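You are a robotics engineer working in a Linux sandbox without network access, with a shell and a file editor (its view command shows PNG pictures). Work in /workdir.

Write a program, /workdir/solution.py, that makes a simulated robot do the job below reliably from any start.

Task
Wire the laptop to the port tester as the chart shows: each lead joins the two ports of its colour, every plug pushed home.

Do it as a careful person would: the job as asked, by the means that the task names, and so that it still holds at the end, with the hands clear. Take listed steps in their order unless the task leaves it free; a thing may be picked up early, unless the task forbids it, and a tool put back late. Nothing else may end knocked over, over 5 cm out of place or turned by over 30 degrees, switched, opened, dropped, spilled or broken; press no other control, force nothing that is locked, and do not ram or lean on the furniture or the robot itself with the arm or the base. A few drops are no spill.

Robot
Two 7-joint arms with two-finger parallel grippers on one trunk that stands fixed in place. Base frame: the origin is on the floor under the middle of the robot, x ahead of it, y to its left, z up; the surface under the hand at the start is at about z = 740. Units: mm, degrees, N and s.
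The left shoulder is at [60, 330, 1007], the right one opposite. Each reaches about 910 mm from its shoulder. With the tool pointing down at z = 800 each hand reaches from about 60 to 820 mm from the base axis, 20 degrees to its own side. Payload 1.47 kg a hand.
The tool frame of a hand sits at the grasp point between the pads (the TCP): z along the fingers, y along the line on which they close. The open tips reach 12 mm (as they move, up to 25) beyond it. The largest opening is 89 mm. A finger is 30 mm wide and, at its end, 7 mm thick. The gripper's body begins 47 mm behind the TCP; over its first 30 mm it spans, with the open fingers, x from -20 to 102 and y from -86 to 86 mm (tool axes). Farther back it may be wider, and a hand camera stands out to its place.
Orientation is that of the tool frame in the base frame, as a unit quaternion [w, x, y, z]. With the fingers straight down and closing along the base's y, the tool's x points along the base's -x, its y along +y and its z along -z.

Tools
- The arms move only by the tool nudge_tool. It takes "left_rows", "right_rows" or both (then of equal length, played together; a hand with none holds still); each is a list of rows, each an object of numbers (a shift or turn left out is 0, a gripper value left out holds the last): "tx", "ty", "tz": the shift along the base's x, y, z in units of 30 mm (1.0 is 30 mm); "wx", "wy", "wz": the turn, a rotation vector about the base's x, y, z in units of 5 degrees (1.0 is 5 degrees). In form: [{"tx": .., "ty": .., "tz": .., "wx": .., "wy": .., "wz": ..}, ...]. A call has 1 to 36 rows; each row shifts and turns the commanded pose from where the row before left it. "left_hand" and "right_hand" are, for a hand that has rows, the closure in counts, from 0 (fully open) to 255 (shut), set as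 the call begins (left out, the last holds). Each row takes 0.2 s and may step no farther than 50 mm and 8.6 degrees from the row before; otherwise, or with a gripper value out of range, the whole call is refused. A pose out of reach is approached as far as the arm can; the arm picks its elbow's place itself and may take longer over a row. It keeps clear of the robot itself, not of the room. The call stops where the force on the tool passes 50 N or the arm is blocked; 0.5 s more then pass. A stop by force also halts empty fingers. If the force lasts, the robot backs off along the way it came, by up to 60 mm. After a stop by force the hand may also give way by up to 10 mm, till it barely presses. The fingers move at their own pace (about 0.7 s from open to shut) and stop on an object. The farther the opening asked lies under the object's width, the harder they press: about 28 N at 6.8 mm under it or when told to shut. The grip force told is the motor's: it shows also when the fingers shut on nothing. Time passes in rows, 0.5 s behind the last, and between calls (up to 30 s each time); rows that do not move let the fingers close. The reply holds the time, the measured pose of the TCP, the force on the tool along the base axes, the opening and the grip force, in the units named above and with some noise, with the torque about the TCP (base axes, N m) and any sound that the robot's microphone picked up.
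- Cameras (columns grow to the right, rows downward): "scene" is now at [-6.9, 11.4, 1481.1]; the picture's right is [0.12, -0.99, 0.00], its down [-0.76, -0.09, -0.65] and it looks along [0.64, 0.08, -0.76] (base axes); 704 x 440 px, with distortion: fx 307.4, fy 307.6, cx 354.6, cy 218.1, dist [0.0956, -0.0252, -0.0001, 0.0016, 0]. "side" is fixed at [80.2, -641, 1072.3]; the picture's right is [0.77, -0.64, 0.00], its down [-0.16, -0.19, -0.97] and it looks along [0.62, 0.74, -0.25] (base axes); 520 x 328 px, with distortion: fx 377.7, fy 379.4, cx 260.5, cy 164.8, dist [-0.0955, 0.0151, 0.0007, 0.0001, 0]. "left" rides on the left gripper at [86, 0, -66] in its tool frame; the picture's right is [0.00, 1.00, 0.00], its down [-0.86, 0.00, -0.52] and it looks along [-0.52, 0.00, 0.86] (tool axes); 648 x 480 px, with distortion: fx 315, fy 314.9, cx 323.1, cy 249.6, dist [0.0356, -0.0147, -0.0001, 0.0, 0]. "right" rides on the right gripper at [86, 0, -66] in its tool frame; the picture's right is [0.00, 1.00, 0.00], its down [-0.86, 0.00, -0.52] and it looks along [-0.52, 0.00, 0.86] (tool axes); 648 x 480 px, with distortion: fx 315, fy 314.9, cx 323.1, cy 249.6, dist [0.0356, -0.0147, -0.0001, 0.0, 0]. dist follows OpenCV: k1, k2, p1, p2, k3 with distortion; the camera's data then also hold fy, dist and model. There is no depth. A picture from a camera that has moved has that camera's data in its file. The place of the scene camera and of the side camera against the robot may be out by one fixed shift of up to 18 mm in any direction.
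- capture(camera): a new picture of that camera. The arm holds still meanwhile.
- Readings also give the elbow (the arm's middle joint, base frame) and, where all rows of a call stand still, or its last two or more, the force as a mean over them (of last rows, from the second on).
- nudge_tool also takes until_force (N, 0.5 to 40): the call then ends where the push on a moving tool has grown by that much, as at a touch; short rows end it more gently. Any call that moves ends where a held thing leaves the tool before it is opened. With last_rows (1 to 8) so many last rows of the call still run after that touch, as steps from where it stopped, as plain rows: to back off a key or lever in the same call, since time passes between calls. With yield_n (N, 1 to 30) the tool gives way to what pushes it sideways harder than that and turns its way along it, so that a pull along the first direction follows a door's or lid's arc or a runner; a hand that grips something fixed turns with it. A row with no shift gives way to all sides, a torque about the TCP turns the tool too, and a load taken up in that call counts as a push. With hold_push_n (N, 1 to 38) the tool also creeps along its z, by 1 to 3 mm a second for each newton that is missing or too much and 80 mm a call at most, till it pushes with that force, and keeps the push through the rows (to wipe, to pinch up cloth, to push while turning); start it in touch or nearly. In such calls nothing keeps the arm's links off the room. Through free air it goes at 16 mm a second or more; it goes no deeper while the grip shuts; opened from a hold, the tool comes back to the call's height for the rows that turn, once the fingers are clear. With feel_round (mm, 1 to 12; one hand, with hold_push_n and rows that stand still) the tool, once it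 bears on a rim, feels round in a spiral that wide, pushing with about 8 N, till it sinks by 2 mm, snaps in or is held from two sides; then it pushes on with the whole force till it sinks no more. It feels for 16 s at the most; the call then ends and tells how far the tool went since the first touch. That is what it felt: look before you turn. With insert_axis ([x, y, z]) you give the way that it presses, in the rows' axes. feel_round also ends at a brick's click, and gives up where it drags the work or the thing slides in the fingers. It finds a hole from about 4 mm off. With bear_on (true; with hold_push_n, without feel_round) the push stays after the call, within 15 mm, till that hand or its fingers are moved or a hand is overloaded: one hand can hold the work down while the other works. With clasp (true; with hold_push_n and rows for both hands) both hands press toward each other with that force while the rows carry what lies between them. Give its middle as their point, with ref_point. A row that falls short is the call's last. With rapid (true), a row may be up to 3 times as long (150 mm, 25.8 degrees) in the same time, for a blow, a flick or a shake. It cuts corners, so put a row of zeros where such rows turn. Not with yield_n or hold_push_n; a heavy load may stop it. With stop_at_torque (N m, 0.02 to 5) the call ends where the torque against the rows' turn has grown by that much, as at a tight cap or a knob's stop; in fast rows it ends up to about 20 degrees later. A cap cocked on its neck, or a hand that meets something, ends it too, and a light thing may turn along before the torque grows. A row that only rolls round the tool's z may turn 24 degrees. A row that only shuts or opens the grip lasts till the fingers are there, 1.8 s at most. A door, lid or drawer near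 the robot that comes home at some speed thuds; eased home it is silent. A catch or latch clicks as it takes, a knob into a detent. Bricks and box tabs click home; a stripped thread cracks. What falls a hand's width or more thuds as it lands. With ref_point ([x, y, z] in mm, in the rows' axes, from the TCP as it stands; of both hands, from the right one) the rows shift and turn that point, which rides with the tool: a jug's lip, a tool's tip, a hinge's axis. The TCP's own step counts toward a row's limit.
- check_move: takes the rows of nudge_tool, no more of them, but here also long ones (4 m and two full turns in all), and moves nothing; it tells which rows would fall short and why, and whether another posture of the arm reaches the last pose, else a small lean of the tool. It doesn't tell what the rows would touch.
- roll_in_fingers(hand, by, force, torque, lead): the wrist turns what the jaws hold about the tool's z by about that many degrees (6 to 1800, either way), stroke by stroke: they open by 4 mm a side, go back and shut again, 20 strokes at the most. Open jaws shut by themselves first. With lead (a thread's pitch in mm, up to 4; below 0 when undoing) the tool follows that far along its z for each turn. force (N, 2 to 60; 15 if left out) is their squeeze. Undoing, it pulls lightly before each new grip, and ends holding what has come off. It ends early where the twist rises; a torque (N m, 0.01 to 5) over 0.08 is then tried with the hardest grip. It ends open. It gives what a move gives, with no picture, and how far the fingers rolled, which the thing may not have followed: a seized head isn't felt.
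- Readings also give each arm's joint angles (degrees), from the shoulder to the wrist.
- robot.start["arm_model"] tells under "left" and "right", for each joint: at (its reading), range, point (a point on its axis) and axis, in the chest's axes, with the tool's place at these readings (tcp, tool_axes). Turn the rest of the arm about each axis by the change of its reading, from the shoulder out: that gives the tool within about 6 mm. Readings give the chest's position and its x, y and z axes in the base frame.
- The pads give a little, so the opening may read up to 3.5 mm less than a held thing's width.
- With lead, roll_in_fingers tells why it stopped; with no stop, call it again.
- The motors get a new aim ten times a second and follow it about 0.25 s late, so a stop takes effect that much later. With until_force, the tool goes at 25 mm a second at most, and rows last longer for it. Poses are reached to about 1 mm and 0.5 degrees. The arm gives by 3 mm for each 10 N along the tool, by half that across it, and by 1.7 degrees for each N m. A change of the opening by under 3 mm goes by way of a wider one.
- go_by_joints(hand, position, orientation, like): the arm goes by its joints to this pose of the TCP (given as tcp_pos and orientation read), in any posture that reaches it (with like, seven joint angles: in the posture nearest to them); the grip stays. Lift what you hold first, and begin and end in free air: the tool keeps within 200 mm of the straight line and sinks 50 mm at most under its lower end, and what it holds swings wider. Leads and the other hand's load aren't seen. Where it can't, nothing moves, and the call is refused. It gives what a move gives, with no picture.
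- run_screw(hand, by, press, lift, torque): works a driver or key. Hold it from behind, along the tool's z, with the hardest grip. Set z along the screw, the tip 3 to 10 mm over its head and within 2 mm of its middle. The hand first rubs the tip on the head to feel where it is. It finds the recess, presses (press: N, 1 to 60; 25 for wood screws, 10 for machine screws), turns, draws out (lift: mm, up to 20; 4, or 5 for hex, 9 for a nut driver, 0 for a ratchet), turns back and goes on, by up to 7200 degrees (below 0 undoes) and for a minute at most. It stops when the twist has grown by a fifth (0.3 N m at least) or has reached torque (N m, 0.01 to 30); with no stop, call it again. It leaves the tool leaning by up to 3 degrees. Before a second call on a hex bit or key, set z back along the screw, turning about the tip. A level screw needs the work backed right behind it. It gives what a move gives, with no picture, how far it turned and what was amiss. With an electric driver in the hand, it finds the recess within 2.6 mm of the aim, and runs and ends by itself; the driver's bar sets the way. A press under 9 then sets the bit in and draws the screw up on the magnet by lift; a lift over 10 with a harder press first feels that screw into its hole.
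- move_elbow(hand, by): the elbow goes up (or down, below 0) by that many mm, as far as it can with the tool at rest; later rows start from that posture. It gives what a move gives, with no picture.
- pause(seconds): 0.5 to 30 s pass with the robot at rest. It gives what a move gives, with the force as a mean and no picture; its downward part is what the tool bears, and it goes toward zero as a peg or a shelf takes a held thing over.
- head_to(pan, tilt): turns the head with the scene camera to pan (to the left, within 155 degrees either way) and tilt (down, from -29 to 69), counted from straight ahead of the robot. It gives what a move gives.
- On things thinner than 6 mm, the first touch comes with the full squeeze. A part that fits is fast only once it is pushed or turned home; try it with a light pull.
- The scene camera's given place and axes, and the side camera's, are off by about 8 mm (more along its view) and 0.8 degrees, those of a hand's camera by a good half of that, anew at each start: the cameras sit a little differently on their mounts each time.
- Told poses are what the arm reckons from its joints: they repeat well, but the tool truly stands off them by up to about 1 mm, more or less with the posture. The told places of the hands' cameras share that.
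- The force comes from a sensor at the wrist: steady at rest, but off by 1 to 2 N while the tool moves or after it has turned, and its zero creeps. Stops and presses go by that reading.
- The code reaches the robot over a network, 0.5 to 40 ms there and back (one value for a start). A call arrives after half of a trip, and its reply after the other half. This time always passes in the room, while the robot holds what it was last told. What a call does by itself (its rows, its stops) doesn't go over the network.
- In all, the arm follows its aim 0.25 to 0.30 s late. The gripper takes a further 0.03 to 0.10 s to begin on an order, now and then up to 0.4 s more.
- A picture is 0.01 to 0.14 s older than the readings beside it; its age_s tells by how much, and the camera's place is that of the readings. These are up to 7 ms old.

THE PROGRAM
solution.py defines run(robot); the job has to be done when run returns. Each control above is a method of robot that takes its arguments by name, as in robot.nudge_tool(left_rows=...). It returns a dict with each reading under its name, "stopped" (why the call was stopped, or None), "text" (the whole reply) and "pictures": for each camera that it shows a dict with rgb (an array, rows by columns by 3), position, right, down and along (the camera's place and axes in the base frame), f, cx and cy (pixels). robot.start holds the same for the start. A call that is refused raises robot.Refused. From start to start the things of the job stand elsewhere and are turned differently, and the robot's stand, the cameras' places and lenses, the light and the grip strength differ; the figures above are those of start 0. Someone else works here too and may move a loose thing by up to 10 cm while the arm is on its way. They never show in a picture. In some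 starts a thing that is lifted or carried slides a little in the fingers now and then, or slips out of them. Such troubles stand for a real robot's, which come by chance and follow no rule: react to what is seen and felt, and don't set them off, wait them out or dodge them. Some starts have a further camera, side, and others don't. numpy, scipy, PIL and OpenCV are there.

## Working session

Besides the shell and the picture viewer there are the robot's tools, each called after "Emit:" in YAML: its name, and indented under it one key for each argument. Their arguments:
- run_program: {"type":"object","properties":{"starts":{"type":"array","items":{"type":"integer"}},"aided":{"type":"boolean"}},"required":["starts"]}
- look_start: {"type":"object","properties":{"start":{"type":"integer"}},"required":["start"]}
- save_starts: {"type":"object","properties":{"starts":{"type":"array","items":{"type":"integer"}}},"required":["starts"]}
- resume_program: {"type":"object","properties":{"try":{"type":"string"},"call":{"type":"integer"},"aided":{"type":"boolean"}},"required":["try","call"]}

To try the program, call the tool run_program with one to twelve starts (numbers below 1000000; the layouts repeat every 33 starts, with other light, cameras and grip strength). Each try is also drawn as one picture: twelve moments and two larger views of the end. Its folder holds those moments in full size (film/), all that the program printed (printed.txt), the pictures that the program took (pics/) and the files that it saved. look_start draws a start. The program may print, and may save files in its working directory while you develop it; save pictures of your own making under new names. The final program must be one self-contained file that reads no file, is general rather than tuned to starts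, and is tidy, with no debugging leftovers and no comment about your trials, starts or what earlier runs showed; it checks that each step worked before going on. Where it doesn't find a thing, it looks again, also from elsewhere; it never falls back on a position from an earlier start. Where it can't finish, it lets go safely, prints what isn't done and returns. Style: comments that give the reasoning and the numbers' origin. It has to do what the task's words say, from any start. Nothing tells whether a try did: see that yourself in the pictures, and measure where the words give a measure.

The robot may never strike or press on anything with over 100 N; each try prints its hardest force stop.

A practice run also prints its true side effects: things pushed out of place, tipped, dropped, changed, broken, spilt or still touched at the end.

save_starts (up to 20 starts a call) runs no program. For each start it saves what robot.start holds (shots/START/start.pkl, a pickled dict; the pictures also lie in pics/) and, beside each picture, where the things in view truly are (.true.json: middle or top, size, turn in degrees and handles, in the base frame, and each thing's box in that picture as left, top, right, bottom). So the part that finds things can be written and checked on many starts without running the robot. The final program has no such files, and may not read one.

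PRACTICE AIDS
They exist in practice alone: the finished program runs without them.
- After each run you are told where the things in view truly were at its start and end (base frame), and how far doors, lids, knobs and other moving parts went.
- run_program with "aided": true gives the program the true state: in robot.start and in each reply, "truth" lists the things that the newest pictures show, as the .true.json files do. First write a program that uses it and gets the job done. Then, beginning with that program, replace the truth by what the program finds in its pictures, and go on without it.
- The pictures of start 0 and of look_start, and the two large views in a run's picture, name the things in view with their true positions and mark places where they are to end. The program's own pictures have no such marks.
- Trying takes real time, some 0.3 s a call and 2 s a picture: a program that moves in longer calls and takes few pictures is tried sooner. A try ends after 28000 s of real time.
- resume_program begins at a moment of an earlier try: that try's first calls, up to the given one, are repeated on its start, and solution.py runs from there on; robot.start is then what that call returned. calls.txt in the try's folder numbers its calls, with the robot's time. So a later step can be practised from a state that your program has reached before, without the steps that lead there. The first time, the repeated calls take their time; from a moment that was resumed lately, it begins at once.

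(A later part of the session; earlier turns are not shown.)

View /workdir/view/sc0.png

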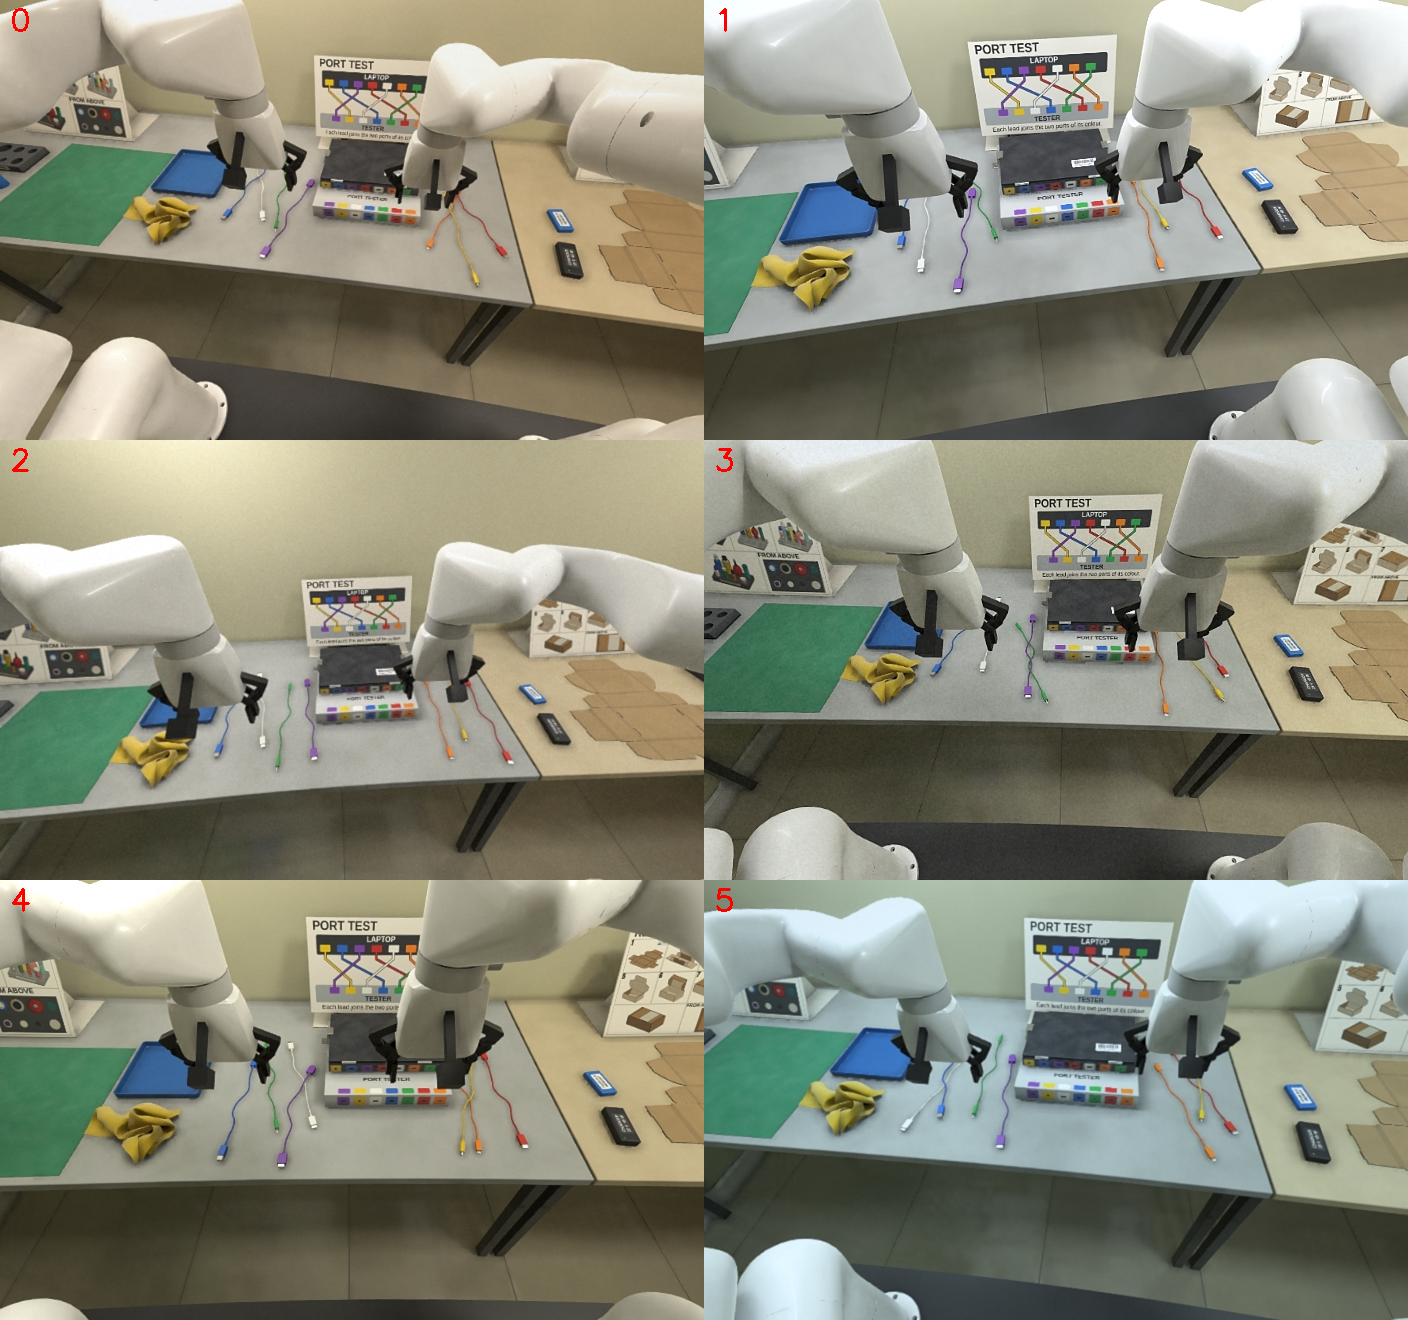

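View /workdir/view/sc1.png

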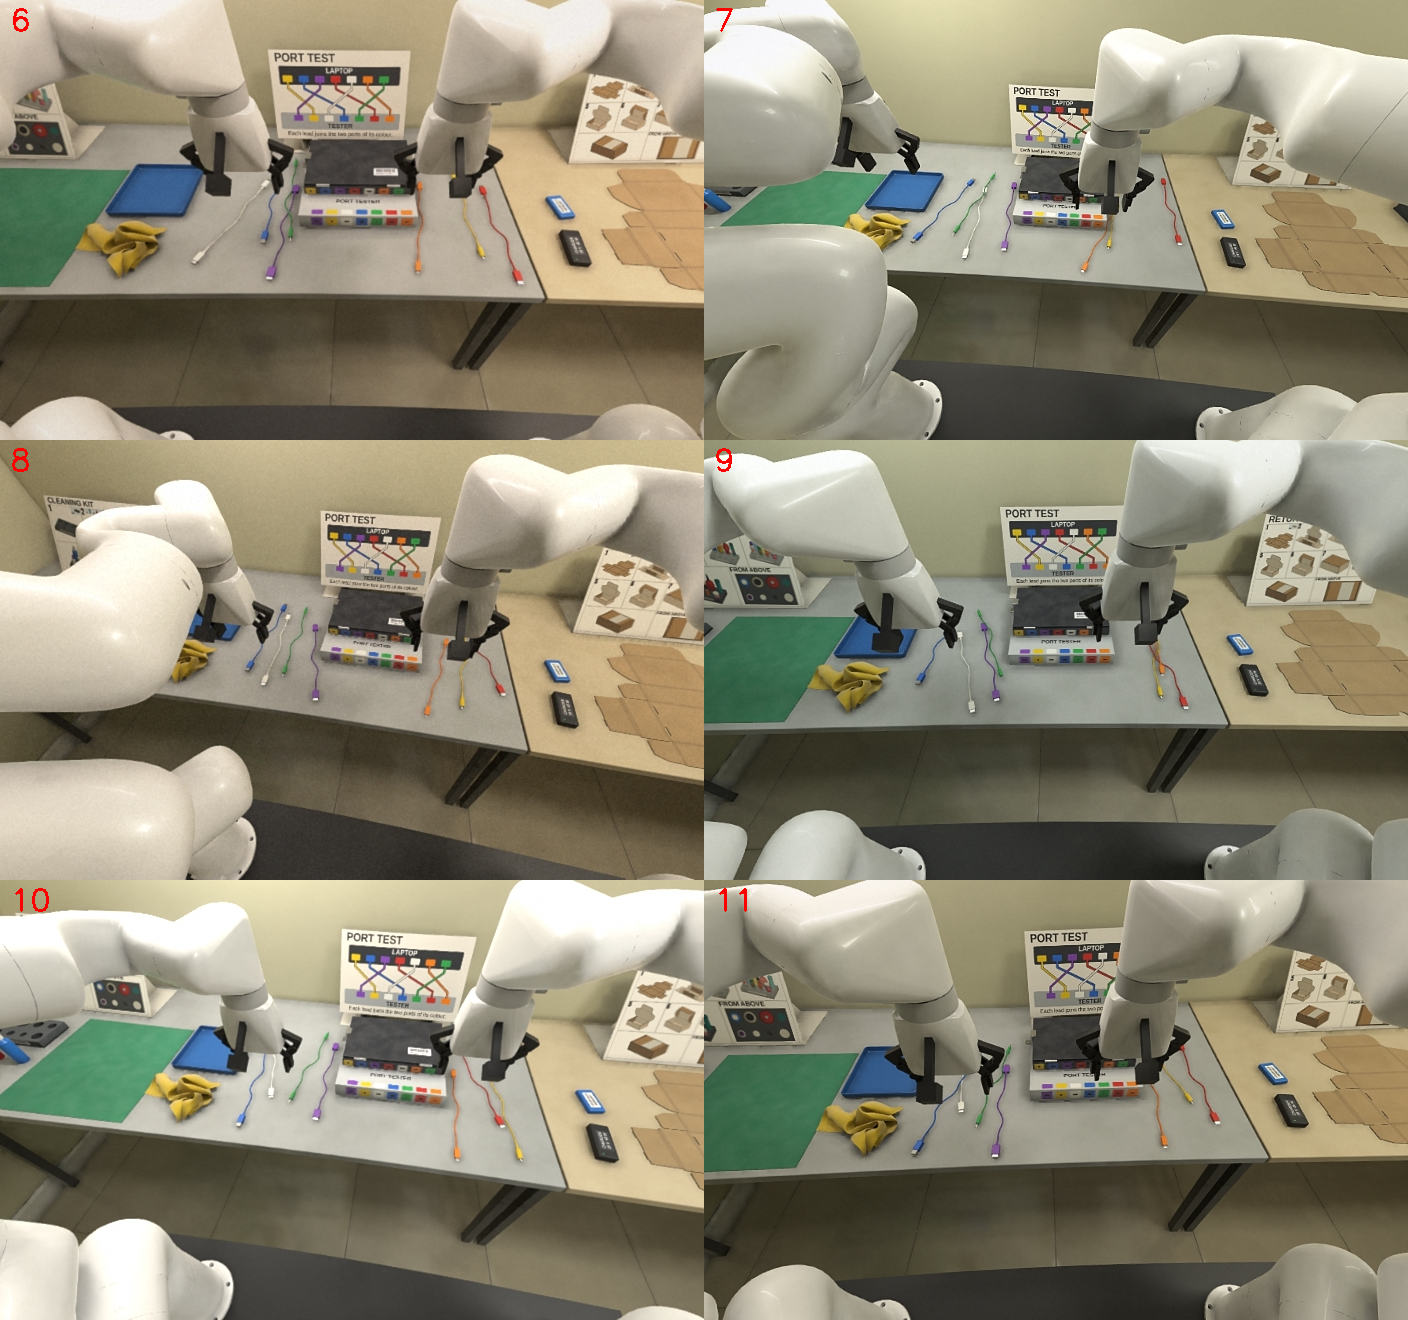

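```bash
cd /workdir; python3 - <<'E'
import json,glob,pickle,numpy as np,cv2
names=set()
R={}
for f in glob.glob('shots/*/pics/*.true.json'):
    for t in json.load(open(f))['things']:
        names.add(t['name'])
        if 'plug' in t['name']: R.setdefault(t['name'],set()).add(tuple(t['centre'])+(t['yaw'],t['tilt']))
print(names)
for k,v in R.items():
    v=np.array(list(v)); print(k,v.min(0),v.max(0))
d=pickle.load(open('shots/0/start.pkl','rb'))
a=cv2.resize(d['pictures']['right']['rgb'][:,:,::-1],None,fx=2,fy=2,interpolation=cv2.INTER_CUBIC)
cv2.imwrite('view/a.png',a)
E
```

```text
{'yellow plug', 'orange lead', 'blue lead', 'white plug', 'purple lead', 'red lead', 'blue plug', 'white lead', 'yellow lead', 'purple plug', 'red plug'}
yellow plug [ 446. -469.  746. -120.   88.] [ 908. -125.  747.  -55.   90.]
blue plug [ 447.  213.  746. -118.   88.] [913. 525. 747. -71.  90.]
purple plug [ 441.   26.  745. -110.   88.] [873. 346. 746. -69.  90.]
red plug [ 440. -590.  745. -119.   87.] [ 886. -215.  746.  -64.   90.]
white plug [ 445.   94.  745. -114.   90.] [892. 485. 745. -68.  90.]
```

View /workdir/view/a.png

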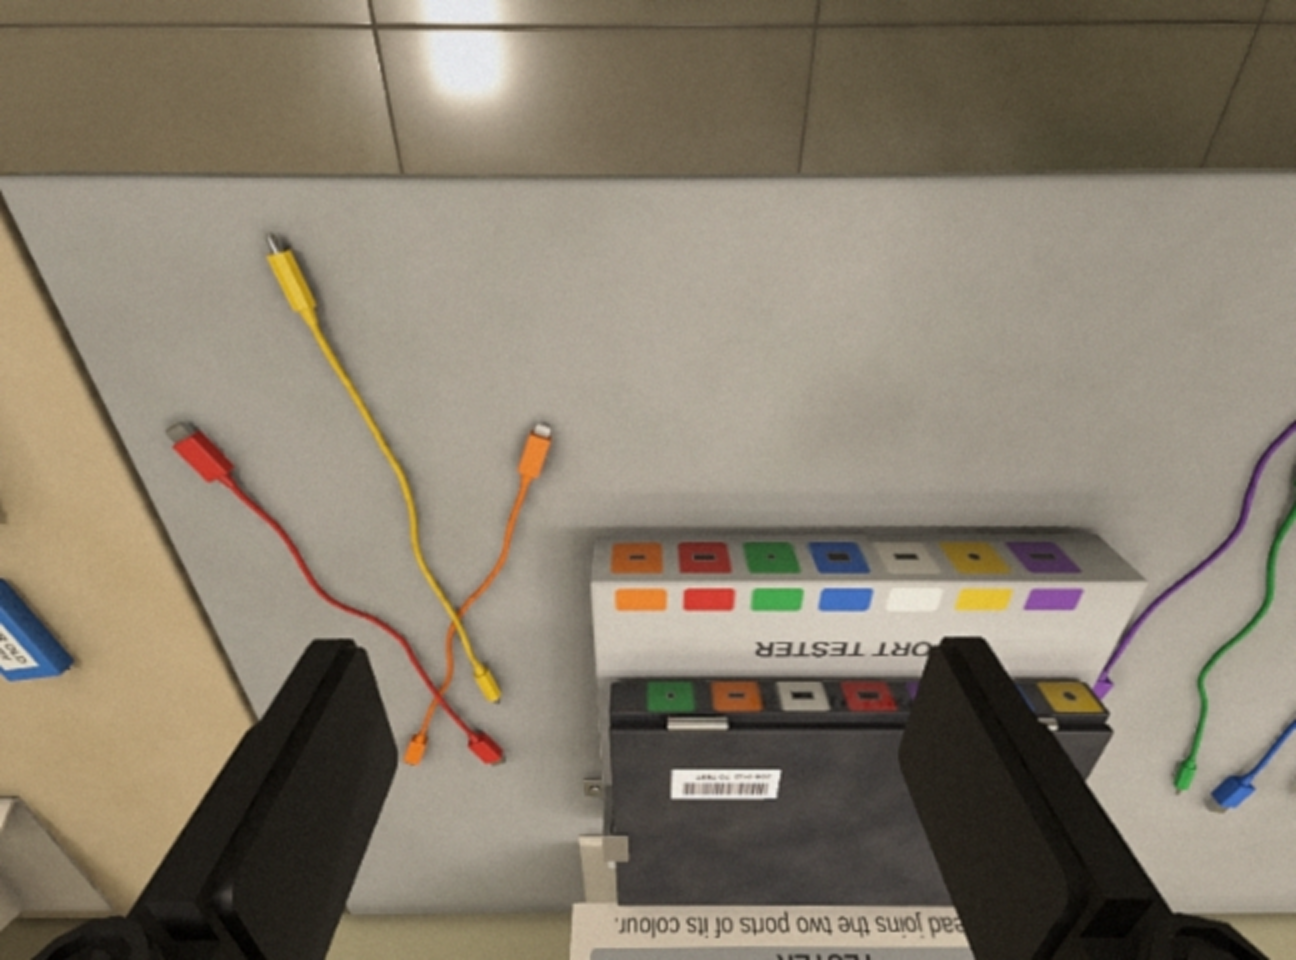

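```bash
cd /workdir; cat > dev/base.py <<'E'
import numpy as np, cv2, pickle, time, os
from scipy.spatial.transform import Rotation as Rot

def q2R(q): return Rot.from_quat([q[1],q[2],q[3],q[0]]).as_matrix()
def R2q(R):
    q=Rot.from_matrix(R).as_quat(); return [q[3],q[0],q[1],q[2]]
def Rz(a): return Rot.from_euler('z',a,degrees=True).as_matrix()
def Ry(a): return Rot.from_euler('y',a,degrees=True).as_matrix()
def Rx(a): return Rot.from_euler('x',a,degrees=True).as_matrix()
DOWN=np.diag([-1.,1,-1])
class Bot:
    def __init__(s,robot):
        s.r=robot; s.last=robot.start; s.n=0; s.t0=time.time()
        s.cmd={h:(np.array(s.last[h+'_tcp_pos'],float),q2R(s.last[h+'_orientation'])) for h in('left','right')}
    def pose(s,h): return np.array(s.last[h+'_tcp_pos'],float),q2R(s.last[h+'_orientation'])
    def rows(s,h,p,R,step=45,ang=8,n=None):
        p0,R0=s.cmd[h]
        d=np.array(p,float)-p0; w=Rot.from_matrix(R@R0.T).as_rotvec(degrees=True)
        n=n or max(1,int(np.ceil(max(np.linalg.norm(d)/step,np.linalg.norm(w)/ang))))
        return [dict(tx=d[0]/30/n,ty=d[1]/30/n,tz=d[2]/30/n,wx=w[0]/5/n,wy=w[1]/5/n,wz=w[2]/5/n)]*n
    def move(s,h,p,R=None,step=45,ang=8,grip=None,show=False,**kw):
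        if R is None: R=s.cmd[h][1]
        rows=s.rows(h,p,R,step,ang)
        if grip is not None: kw[h+'_hand']=grip
        for i in range(0,len(rows),36):
            t=time.time()
            s.last=s.r.nudge_tool(**{h+'_rows':rows[i:i+36]},**kw)
            if s.last['stopped']: break
        s.cmd[h]=(np.array(p,float),R)
        pp,RR=s.pose(h)
        print('move',h,np.round(p,1),'err',np.round(pp-p,1),np.round(Rot.from_matrix(RR@R.T).as_rotvec(degrees=True),2),'F',s.last[h+'_contact_force'],'w',s.last[h+'_grip_width'],'stop',s.last['stopped'],'clock',s.last['clock'],'real %.1f'%(time.time()-t),s.last[h+'_joint angles'],list(s.last.get('pictures',{})))
        if show: print(s.last['text'])
        if s.last['stopped']: s.cmd[h]=(pp,RR)
        return s.last
    def cap(s,c,name=None):
        t=time.time()
        r=s.r.capture(camera=c); s.last={**s.last,**r}
        pic=dict(r['pictures'][c])
        for h in('left','right'):
            pic[h]=s.pose(h) if h!='right' else pic['right']
        pic['pose']={h:s.pose(h) for h in('left','right')}; pic['truth']=r.get('truth'); pic['cam']=c
        name=name or 'p%03d'%s.n; s.n+=1
        pickle.dump(pic,open(name+'.pkl','wb'))
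        print('cap',name,'real %.1f'%(time.time()-t),'clock',r.get('clock'))
        return pic
def K(pic): return np.array([[pic['f'],0,pic['cx']],[0,pic.get('fy',pic['f']),pic['cy']],[0,0,1.]])
def CR(pic): return np.array([pic['right'],pic['down'],pic['along']],float)
def ray(pic,uv):
    n=cv2.undistortPoints(np.array(uv,float).reshape(-1,1,2),K(pic),np.array(pic['dist'],float)).reshape(-1,2)
    return np.c_[n,np.ones(len(n))]@CR(pic)
def onz(pic,uv,z):
    d=ray(pic,uv); p=np.array(pic['position']); return p+d*((z-p[2])/d[:,2])[:,None]
def proj(pic,P):
    c=(np.array(P,float).reshape(-1,3)-pic['position'])@CR(pic).T
    return cv2.projectPoints(c,np.zeros(3),np.zeros(3),K(pic),np.array(pic['dist'],float))[0].reshape(-1,2)
E
python3 - <<'E'
import sys; sys.path.insert(0,'dev')
from base import *
d=pickle.load(open('shots/0/start.pkl','rb'))
p=d['pictures']['right']
print(onz(p,[(297,270),(548,267),(300,87),(268,225),(0,90),(175,455)],740))
print(onz(p,[(296,290),(572,290)],795))
E
cat > dev/e1.py <<'E'
def run(robot):
    b=Bot(robot); print(os.getcwd(),os.listdir('.'))
    b.move('right',[560,-40,900],DOWN,show=True); b.cap('right')
    b.move('right',[610,-60,800],DOWN); b.cap('right')
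    b.move('right',[610,0,800],DOWN); b.cap('right')
    b.move('right',[610,60,800],DOWN); b.cap('right')
    b.move('right',[610,60,860],DOWN); b.cap('right')
    b.move('right',[680,60,850],DOWN); b.cap('right')
    b.move('right',[680,0,850],DOWN); b.cap('right')
    b.move('right',[680,-60,850],DOWN); b.cap('right')
    b.move('right',[548,-346,850],DOWN)
    b.move('right',[548,-346,790],Rz(26)@DOWN); b.cap('right')
    b.move('right',[446,-263,790],Rz(11)@DOWN); b.cap('right')
    b.move('right',[545,-147,790],Rz(-25)@DOWN); b.cap('right')
    b.move('left',[456,320,790],Rz(-12)@DOWN); b.cap('left')
    b.move('left',[588,373,790],Rz(22)@DOWN); b.cap('left')
    b.move('left',[578,482,790],Rz(-11)@DOWN); b.cap('left')
    b.cap('scene')
E
cat dev/base.py dev/e1.py > solution.py
```

```text
[[ 613.1238336  -116.2523691   740.        ]
 [ 607.63027105  215.60005246  740.        ]
 [ 394.85575699 -103.94382103  740.        ]
 [ 545.5644726  -149.15978764  740.        ]
 [ 399.57830598 -395.91824918  740.        ]
 [1081.03012083 -388.87033833  740.        ]]
[[ 603.47923927 -113.12554837  795.        ]
 [ 602.34315496  207.79298791  795.        ]]
```

```bash
cd /workdir; cat > dev/e1.py <<'E'
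def run(robot):
    b=Bot(robot); print(os.getcwd(),os.listdir('.'))
    b.move('right',[560,-40,900],DOWN,show=True); b.cap('right')
    b.move('right',[565,-60,785],DOWN); b.cap('right')
    b.move('right',[565,20,785],DOWN); b.cap('right')
    b.move('left',[456,380,1000],Rz(-12)@DOWN)
    b.move('right',[565,130,785],DOWN); b.cap('right')
    b.move('right',[565,130,880],DOWN); b.cap('right')
    b.move('right',[640,130,850],DOWN); b.cap('right')
    b.move('right',[640,40,850],DOWN); b.cap('right')
    b.move('right',[640,-40,850],DOWN); b.cap('right')
    b.move('right',[548,-346,850],DOWN)
    b.move('right',[548,-346,780],Rz(26)@DOWN); b.cap('right')
    b.move('right',[446,-263,780],Rz(11)@DOWN); b.cap('right')
    b.move('right',[545,-147,780],Rz(-25)@DOWN); b.cap('right')
    b.move('left',[456,320,780],Rz(-12)@DOWN); b.cap('left')
    b.move('left',[575,350,780],Rz(10)@DOWN); b.cap('left')
    b.move('left',[578,482,780],Rz(-11)@DOWN); b.cap('left')
    b.cap('scene')
E
cat dev/base.py dev/e1.py > solution.py
```

```text
(no output)
```

Emit:
run_program:
  starts: [0]
  aided: true

```text
start 0: the program ran to its end; ended at 28 s after 31 calls; force stops 0; side effects: none; picture: runs/004_start0/film.png
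truly, at the start (base frame, mm): yellow lead middle [595.0, -233.0, 744.0]; yellow plug middle [744.0, -203.0, 747.0], turned -78.0 degrees; yellow plug middle [446.0, -263.0, 746.0], turned -79.0 degrees; blue lead middle [729.0, 453.0, 744.0]; blue plug middle [879.0, 422.0, 746.0], turned -101.0 degrees; blue plug middle [578.0, 482.0, 746.0], turned -101.0 degrees; purple lead middle [605.0, 289.0, 743.0]; purple plug middle [752.0, 256.0, 745.0], turned -102.0 degrees; purple plug middle [456.0, 320.0, 745.0], turned -102.0 degrees; red lead middle [685.0, -280.0, 744.0]; red plug middle [821.0, -215.0, 746.0], turned -64.0 degrees; red plug middle [548.0, -346.0, 745.0], turned -64.0 degrees; white lead middle [729.0, 427.0, 743.0]; white plug middle [869.0, 485.0, 745.0], turned -68.0 degrees; white plug middle [588.0, 373.0, 745.0], turned -68.0 degrees; orange lead middle [685.0, -211.0, 742.0]
truly, at the end (base frame, mm): yellow lead middle [595.0, -233.0, 744.0]; yellow plug middle [744.0, -203.0, 747.0], turned -78.0 degrees; yellow plug middle [446.0, -263.0, 746.0], turned -79.0 degrees; blue lead middle [729.0, 453.0, 744.0]; blue plug middle [879.0, 422.0, 746.0], turned -101.0 degrees; blue plug middle [578.0, 482.0, 746.0], turned -101.0 degrees; purple lead middle [605.0, 289.0, 743.0]; purple plug middle [752.0, 256.0, 745.0], turned -102.0 degrees; purple plug middle [456.0, 320.0, 745.0], turned -102.0 degrees; red lead middle [685.0, -280.0, 744.0]; red plug middle [821.0, -215.0, 746.0], turned -64.0 degrees; red plug middle [548.0, -346.0, 745.0], turned -64.0 degrees; white lead middle [729.0, 427.0, 743.0]; white plug middle [869.0, 485.0, 745.0], turned -68.0 degrees; white plug middle [588.0, 373.0, 745.0], turned -68.0 degrees; orange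 lead middle [685.0, -211.0, 742.0]
 0.15  0.07] F [0.4, -0.5, 0.0] w 88.9 stop None clock 5.3 real 1.3 [79.0, -50.6, -63.6, 122.9, -43.5, 86.7, -161.8] []
move right [565 130 785] err [-0.7 -0.5  0.5] [0. 0. 0.] F [-0.3, 0.1, -0.2] w 88.9 stop None clock 6.6 real 1.4 [38.9, 55.1, 5.9, 64.4, -5.5, 60.9, -135.0] []
cap p003 real 0.6 clock None
move right [565 130 880] err [ 0.3  0.  -0.3] [0. 0. 0.] F [-0.1, -0.1, -0.1] w 88.9 stop None clock 8.6 real 1.2 [38.5, 49.9, 7.1, 57.9, -5.7, 72.5, -135.2] []
cap p004 real 0.7 clock None
move right [640 130 850] err [-28.9  -1.1  11.8] [0. 0. 0.] F [0.0, 0.1, 0.0] w 88.9 stop None clock 10.6 real 1.6 [38.6, 71.1, 6.2, 22.5, -5.9, 86.5, -139.0] []
cap p005 real 1.0 clock None
move right [640  40 850] err [-29.7   0.6  10.7] [0. 0. 0.] F [0.0, -0.1, -0.1] w 88.9 stop None clock 12.8 real 1.2 [31.9, 44.8, 3.2, 69.6, -2.5, 65.7, -144.8] []
cap p006 real 0.7 clock None
move right [640 -40 850] err [-28.4  -0.4  11.3] [0. 0. 0.] F [-0.1, 0.1, -0.1] w 88.9 stop None clock 14.6 real 1.0 [25.1, 35.5, 3.3, 85.0, -2.3, 59.5, -151.0] []
cap p007 real 0.7 clock None
move right [ 548 -346  850] err [-28.5   0.5  11.5] [0. 0. 0.] F [0.0, 0.0, 0.1] w 88.9 stop None clock 17.7 real 2.0 [-47.0, 9.1, 45.8, 127.8, -9.1, 46.1, -175.2] []
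move right [ 548 -346  780] err [-28.3   0.5  11.4] [0.09 0.14 0.13] F [0.0, 0.9, 0.3] w 88.9 stop None clock 19.1 real 1.4 [-66.3, 35.6, 66.0, 127.4, -46.4, 47.1, -175.5] []
cap p008 real 0.7 clock None
move right [ 446 -263  780] err [-28.3   0.   12. ] [-0.09 -0.24 -0.09] F [-0.2, 0.3, 0.1] w 88.9 stop None clock 21.1 real 1.2 [-80.2, 24.7, 86.6, 148.1, -42.6, 38.3, -149.2] []
cap p009 real 0.7 clock None
move right [ 545 -147  780] err [-29.   -1.5  11.6] [ 0.06 -0.25 -0.07] F [0.0, -0.6, -0.1] w 88.9 stop None clock 23.5 real 1.5 [-31.3, 33.0, 55.2, 121.6, -39.2, 44.9, -106.1] []
cap p010 real 1.2 clock None
move left [456 320 780] err [-0.4  0.2 -0.1] [0.04 0.34 0.18] F [0.5, -0.3, 0.1] w 88.9 stop None clock 25.3 real 1.4 [98.6, -50.2, -97.9, 138.6, -65.6, 56.9, -144.9] []
cap p011 real 0.8 clock None
move left [575 350 780] err [ 0.5  0.1 -0.1] [-0.25  0.21 -0.02] F [0.2, 0.2, 0.6] w 88.9 stop None clock 26.5 real 0.8 [117.3, -55.2, -110.0, 112.9, -61.3, 61.3, -133.7] []
cap p012 real 0.7 clock None
move left [578 482 780] err [ 0.1  0.6 -0.1] [-0.23  0.02  0.09] F [0.2, -0.6, -0.6] w 88.9 stop None clock 27.8 real 0.7 [105.9, -60.1, -109.1, 106.9, -63.9, 65.3, -169.2] []
cap p013 real 0.7 clock None
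cap p014 real 0.7 clock None
```

```bash
cd /workdir/runs/004_start0; ls . pics; head -40 printed.txt; head -5 calls.txt; cat > /workdir/dev/mont.py <<'E'
import sys,pickle,cv2,numpy as np
# usage: mont.py out cols scale [crop=x0,y0,x1,y1] files...
out,cols,sc=sys.argv[1],int(sys.argv[2]),float(sys.argv[3]); fs=sys.argv[4:]; crop=None
if fs[0].startswith('crop='): crop=list(map(int,fs[0][5:].split(','))); fs=fs[1:]
ims=[]
for f in fs:
    im=pickle.load(open(f,'rb'))['rgb'][:,:,::-1] if f.endswith('pkl') else cv2.imread(f)
    if crop: im=im[crop[1]:crop[3],crop[0]:crop[2]]
    im=cv2.resize(np.ascontiguousarray(im),None,fx=sc,fy=sc,interpolation=cv2.INTER_CUBIC if sc>1 else cv2.INTER_AREA)
    cv2.putText(im,f.split('/')[-1][:-4],(4,16),0,.5,(0,255,255),1)
    ims.append(im)
H=max(i.shape[0] for i in ims);W=max(i.shape[1] for i in ims)
o=np.zeros((H*((len(ims)+cols-1)//cols),W*cols,3),np.uint8)
for k,i in enumerate(ims): o[k//cols*H:k//cols*H+i.shape[0],k%cols*W:k%cols*W+i.shape[1]]=i
cv2.imwrite('/workdir/view/'+out+'.png',o)
E
python3 /workdir/dev/mont.py a 2 1 p000.pkl p001.pkl p002.pkl p003.pkl p005.pkl p007.pkl;  python3 /workdir/dev/mont.py b 2 1 p00[89].pkl p01[0-3].pkl
```

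```text
.:
calls.txt
film
film.png
p000.pkl
p001.pkl
p002.pkl
p003.pkl
p004.pkl
p005.pkl
p006.pkl
p007.pkl
p008.pkl
p009.pkl
p010.pkl
p011.pkl
p012.pkl
p013.pkl
p014.pkl
pics
printed.txt
solution.py

pics:
000_left.json
000_left.png
000_right.json
000_right.png
000_scene.json
000_scene.png
000_side.json
000_side.png
002_right.json
002_right.png
004_right.json
004_right.png
006_right.json
006_right.png
010_right.json
010_right.png
012_right.json
012_right.png
015_right.json
015_right.png
017_right.json
017_right.png
019_right.json
019_right.png
023_right.json
023_right.png
025_right.json
025_right.png
028_right.json
028_right.png
030_left.json
030_left.png
032_left.json
032_left.png
034_left.json
034_left.png
035_scene.json
035_scene.png
/workdir/runs/004_start0 ['.link', 'solution.py', 'printed.txt', 'pics']
move right [560 -40 900] err [0.4 0.  2.1] [0. 0. 0.] F [0.2, 0.2, 0.9] w 88.9 stop None clock 1.4 real 1.3 [25.8, 24.1, 5.1, 96.1, -2.3, 60.0, -148.4] []
clock: 1.4
left_tcp_pos: [403.8, 226.2, 1082.0]
left_orientation: [0.001, 0.0, 1.0, 0.0]
left_contact_force: [0.1, -0.2, 0.2]
left_moment: [0.03, 0.0, 0.0]
left_grip_width: 88.9
left_grip_force: 0.0
left_joint angles: [83.9, -40.0, -46.4, 119.0, -27.8, 90.8, -135.4]
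left_elbow: [81.0, 494.2, 1255.0]
right_tcp_pos: [560.4, -40.0, 902.1]
right_orientation: [0.0, 0.0, 1.0, 0.0]
right_contact_force: [0.2, 0.2, 0.9]
right_moment: [-0.01, 0.01, -0.01]
right_grip_width: 88.9
right_grip_force: 0.4
right_joint angles: [25.8, 24.1, 5.1, 96.1, -2.3, 60.0, -148.4]
right_elbow: [209.2, -253.1, 1252.9]
right joints allow a turn about the tool's z of: [360.0, -30.0]
chest position: [-0.1, -0.0, 1007.0]
chest axes: [[1.0, 0.0, 0.0001], [0.0, 1.0, 0.0], [-0.0001, 0.0, 1.0]]
head pan, tilt: [6.9, 49.6]
cap p000 real 0.8 clock None
move right [565 -60 785] err [0.1 0.2 1.4] [0. 0. 0.] F [0.0, -0.3, -0.1] w 88.9 stop None clock 2.6 real 1.0 [23.6, 32.9, 5.1, 103.0, -3.9, 44.2, -149.3] []
cap p001 real 0.7 clock None
move right [565  20 785] err [ 0.6 -0.7  1.1] [-0.11  0.   -0.11] F [0.4, -0.4, 0.0] w 88.9 stop None clock 3.6 real 0.8 [31.2, 40.1, 4.4, 90.7, -3.9, 49.4, -142.9] []
cap p002 real 0.7 clock None
move left [ 456  380 1000] err [-0.1  0.4  0.5] [-0.33  0.15  0.07] F [0.4, -0.5, 0.0] w 88.9 stop None clock 5.3 real 1.3 [79.0, -50.6, -63.6, 122.9, -43.5, 86.7, -161.8] []
move right [565 130 785] err [-0.7 -0.5  0.5] [0. 0. 0.] F [-0.3, 0.1, -0.2] w 88.9 stop None clock 6.6 real 1.4 [38.9, 55.1, 5.9, 64.4, -5.5, 60.9, -135.0] []
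cap p003 real 0.6 clock None
move right [565 130 880] err [ 0.3  0.  -0.3] [0. 0. 0.] F [-0.1, -0.1, -0.1] w 88.9 stop None clock 8.6 real 1.2 [38.5, 49.9, 7.1, 57.9, -5.7, 72.5, -135.2] []
cap p004 real 0.7 clock None
move right [640 130 850] err [-28.9  -1.1  11.8] [0. 0. 0.] F [0.0, 0.1, 0.0] w 88.9 stop None clock 10.6 real 1.6 [38.6, 71.1, 6.2, 22.5, -5.9, 86.5, -139.0] []
cap p005 real 1.0 clock None
move right [640  40 850] err [-29.7   0.6  10.7] [0. 0. 0.] F [0.0, -0.1, -0.1] w 88.9 stop None clock 12.8 real 1.2 [31.9, 44.8, 3.2, 69.6, -2.5, 65.7, -144.8] []
cap p006 real 0.7 clock None
move right [640 -40 850] err [-28.4  -0.4  11.3] [0. 0. 0.] F [-0.1, 0.1, -0.1] w 88.9 stop None clock 14.6 real 1.0 [25.1, 35.5, 3.3, 85.0, -2.3, 59.5, -151.0] []
cap p007 real 0.7 clock None
move right [ 548 -346  850] err [-28.5   0.5  11.5] [0. 0. 0.] F [0.0, 0.0, 0.1] w 88.9 stop None clock 17.7 real 2.0 [-47.0, 9.1, 45.8, 127.8, -9.1, 46.1, -175.2] []
1 1.4 s nudge_tool
2 1.4 s capture
3 2.6 s nudge_tool
4 2.7 s capture
5 3.6 s nudge_tool
```

View /workdir/view/a.png

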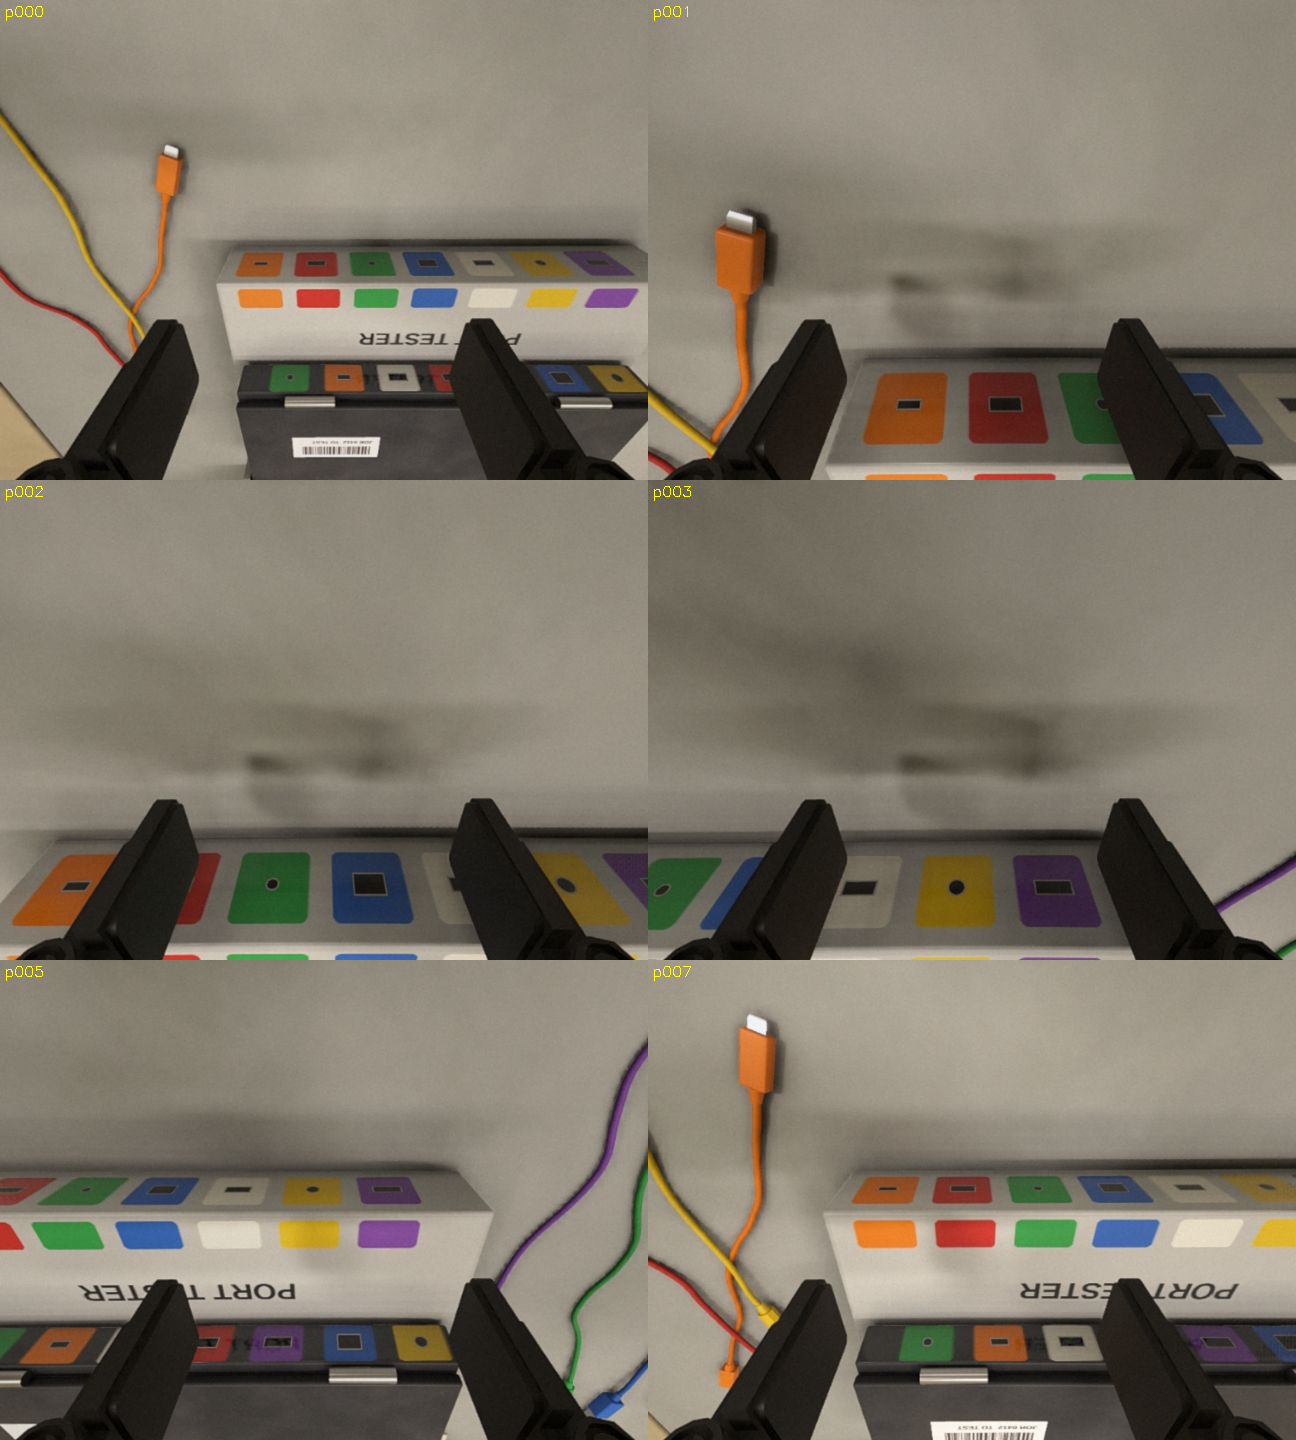

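View /workdir/view/b.png

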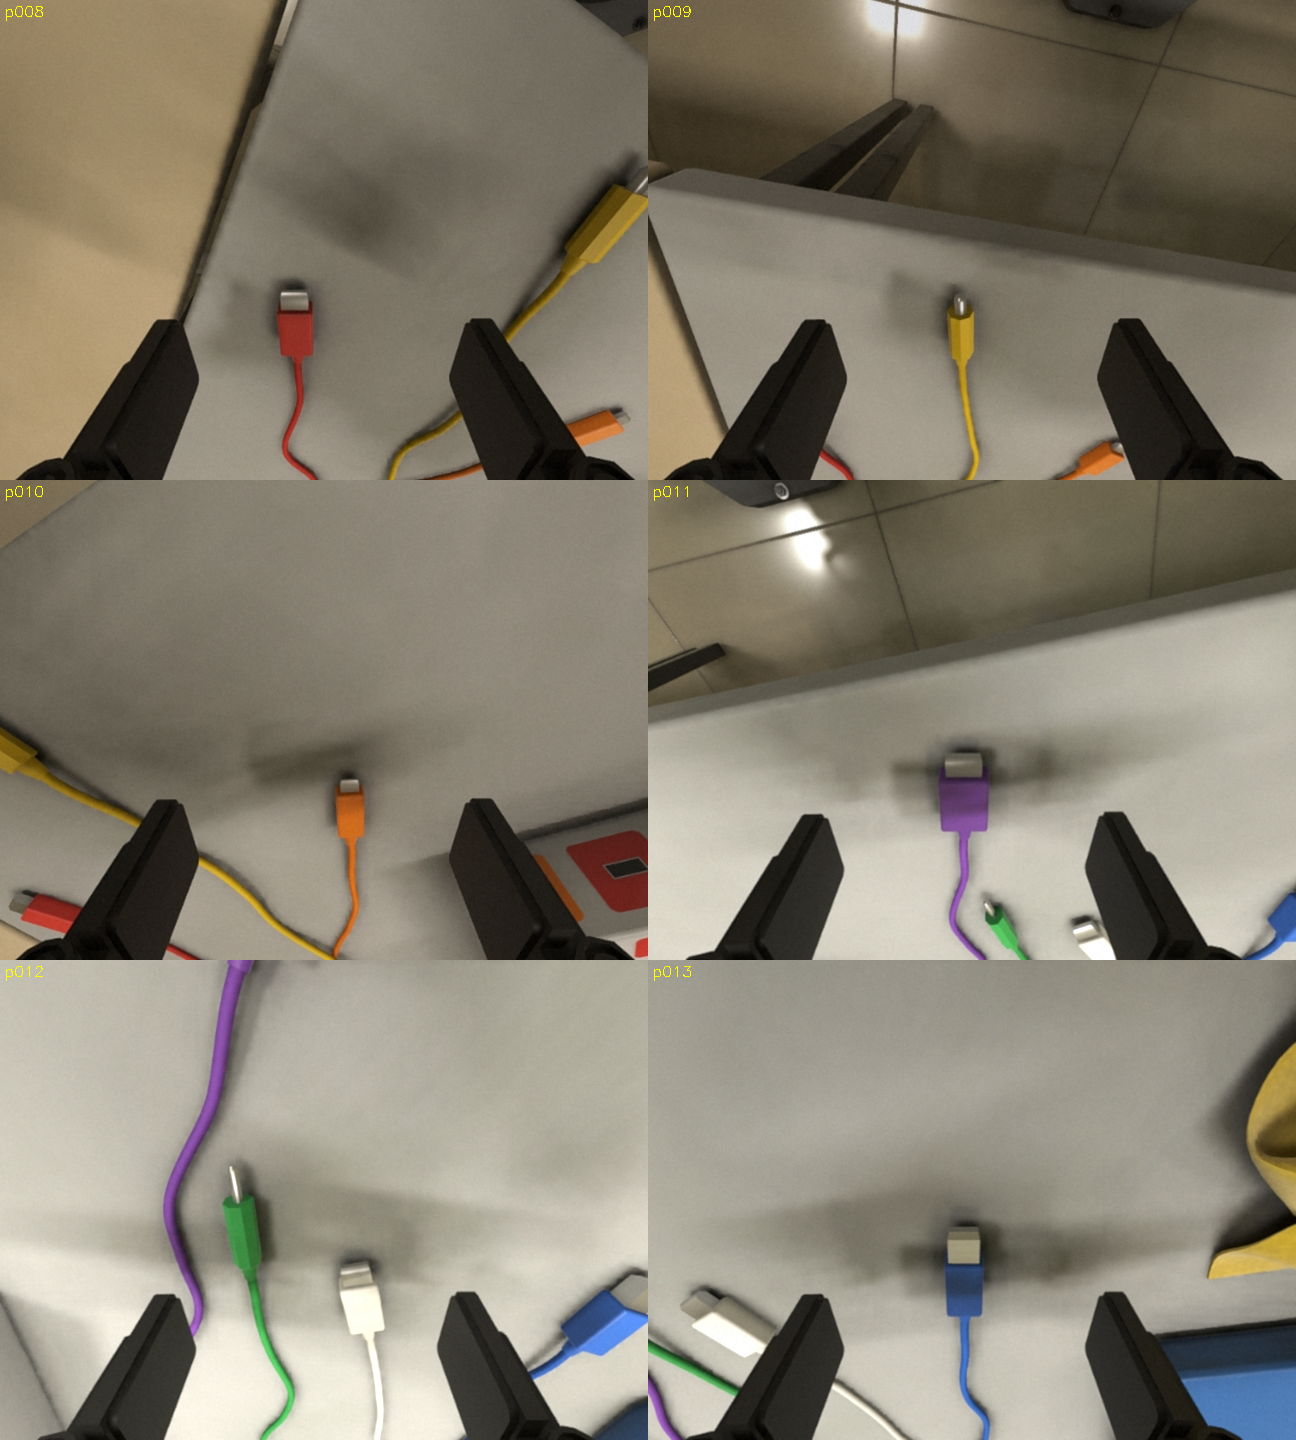

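```bash
cd /workdir; cat > dev/g1.py <<'E'
import sys; sys.path.insert(0,'dev')
from base import *
from scipy.optimize import least_squares
P=[pickle.load(open(f'runs/004_start0/p{i:03d}.pkl','rb')) for i in range(8)]
obs={'To':[(0,261,263),(1,260.5,405),(2,76,406),(7,240,229)],'Tr':[(0,316.5,263),(1,357.5,404.5),(7,314,229)],'Tg':[(0,372,263),(2,272.5,404.5),(3,14,409),(5,86,229.5),(7,389,228)],
'Tb':[(0,428,263),(2,369.5,404),(5,163,229.5),(7,465,228)],'Tw':[(0,484,263),(3,211,408),(5,238,229.5),(7,542,227.5)],'Ty':[(0,540,262.5),(2,566,405),(3,308.5,407.5),(5,313,229.5)],'Tp':[(0,597,262.5),(3,405.5,407.5),(5,387,229)],
'Lg':[(0,290,377),(7,279,382)],'Lo':[(0,344,377),(7,351,382),(5,58,385)],'Lb':[(0,562,378),(5,349,382)],'Ly':[(0,617,378),(5,421,382)],
'Uo':[(0,260,298),(7,237,274)],'Up':[(0,611,298),(5,388,274)],'Ug':[(0,375,298),(7,397,273),(5,68,275)],'C1':[(0,217,283),(7,176,253),(1,179,464)],}
for k,o in obs.items():
    A=np.zeros((3,3));b=np.zeros(3)
    for i,u,v in o:
        d=ray(P[i],[(u,v)])[0]; d/=np.linalg.norm(d); M=np.eye(3)-np.outer(d,d); A+=M;b+=M@P[i]['position']
    X=np.linalg.solve(A,b); print(k,X.round(1),[np.round(proj(P[i],X)[0]-(u,v),1).tolist() for i,u,v in o])
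E
python3 dev/g1.py; python3 dev/mont.py a 2 4 crop=200,340,360,460 runs/004_start0/p001.pkl runs/004_start0/p002.pkl runs/004_start0/p003.pkl runs/004_start0/p005.pkl; python3 -c "
import cv2
print(cv2.imread('runs/004_start0/film.png').shape)"; ls runs/004_start0/film
```

```text
To [607.7 -87.  769.8] [[0.3, 1.7], [0.5, 0.0], [-1.1, -1.8], [0.1, -0.9]]
Tr [607.5 -45.4 769.5] [[-0.1, 1.3], [-0.2, -0.5], [0.3, -1.4]]
Tg [607.7  -3.  769.8] [[0.3, 1.8], [-0.7, -1.7], [-1.7, -0.7], [0.7, -0.6], [0.6, 0.1]]
Tb [607.3  38.9 770. ] [[0.2, 1.6], [-0.4, -1.2], [-0.2, -0.9], [0.2, -0.5]]
Tw [607.3  80.9 769.8] [[0.6, 1.6], [-0.8, -1.6], [0.3, -0.8], [-0.3, -0.2]]
Ty [607.4 122.8 769.5] [[1.1, 2.1], [-0.1, -1.1], [-0.8, -2.0], [-0.4, -0.8]]
Tp [607.2 164.7 769.3] [[1.3, 1.8], [-0.9, -2.5], [-0.5, -0.8]]
Lg [668.2 -63.3 823.2] [[0.4, 1.0], [-0.5, -1.4]]
Lo [687.4 -24.  809.6] [[-0.1, 1.9], [0.2, -0.7], [0.5, -1.8]]
Lb [687.5 144.1 808.5] [[0.5, 1.5], [-0.1, -1.9]]
Ly [687.9 186.5 808. ] [[0.6, 1.5], [-0.3, -2.0]]
Uo [628.9 -88.1 783.7] [[-0.5, 0.5], [0.7, -0.6]]
Up [621.7 163.2 792. ] [[-0.1, 1.2], [0.1, -1.6]]
Ug [621.3  -2.6 793.6] [[0.8, 1.3], [-1.2, -0.5], [0.2, -1.2]]
C1 [ 609.8 -114.4  791.4] [[0.1, 1.4], [0.5, -1.7], [-0.8, -0.4]]
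(1000, 1280, 3)
00_0s.png
01_5s.png
02_5s.png
03_11s.png
04_11s.png
05_18s.png
06_18s.png
07_23s.png
08_23s.png
09_28s.png
10_28s.png
11_28s.png
```

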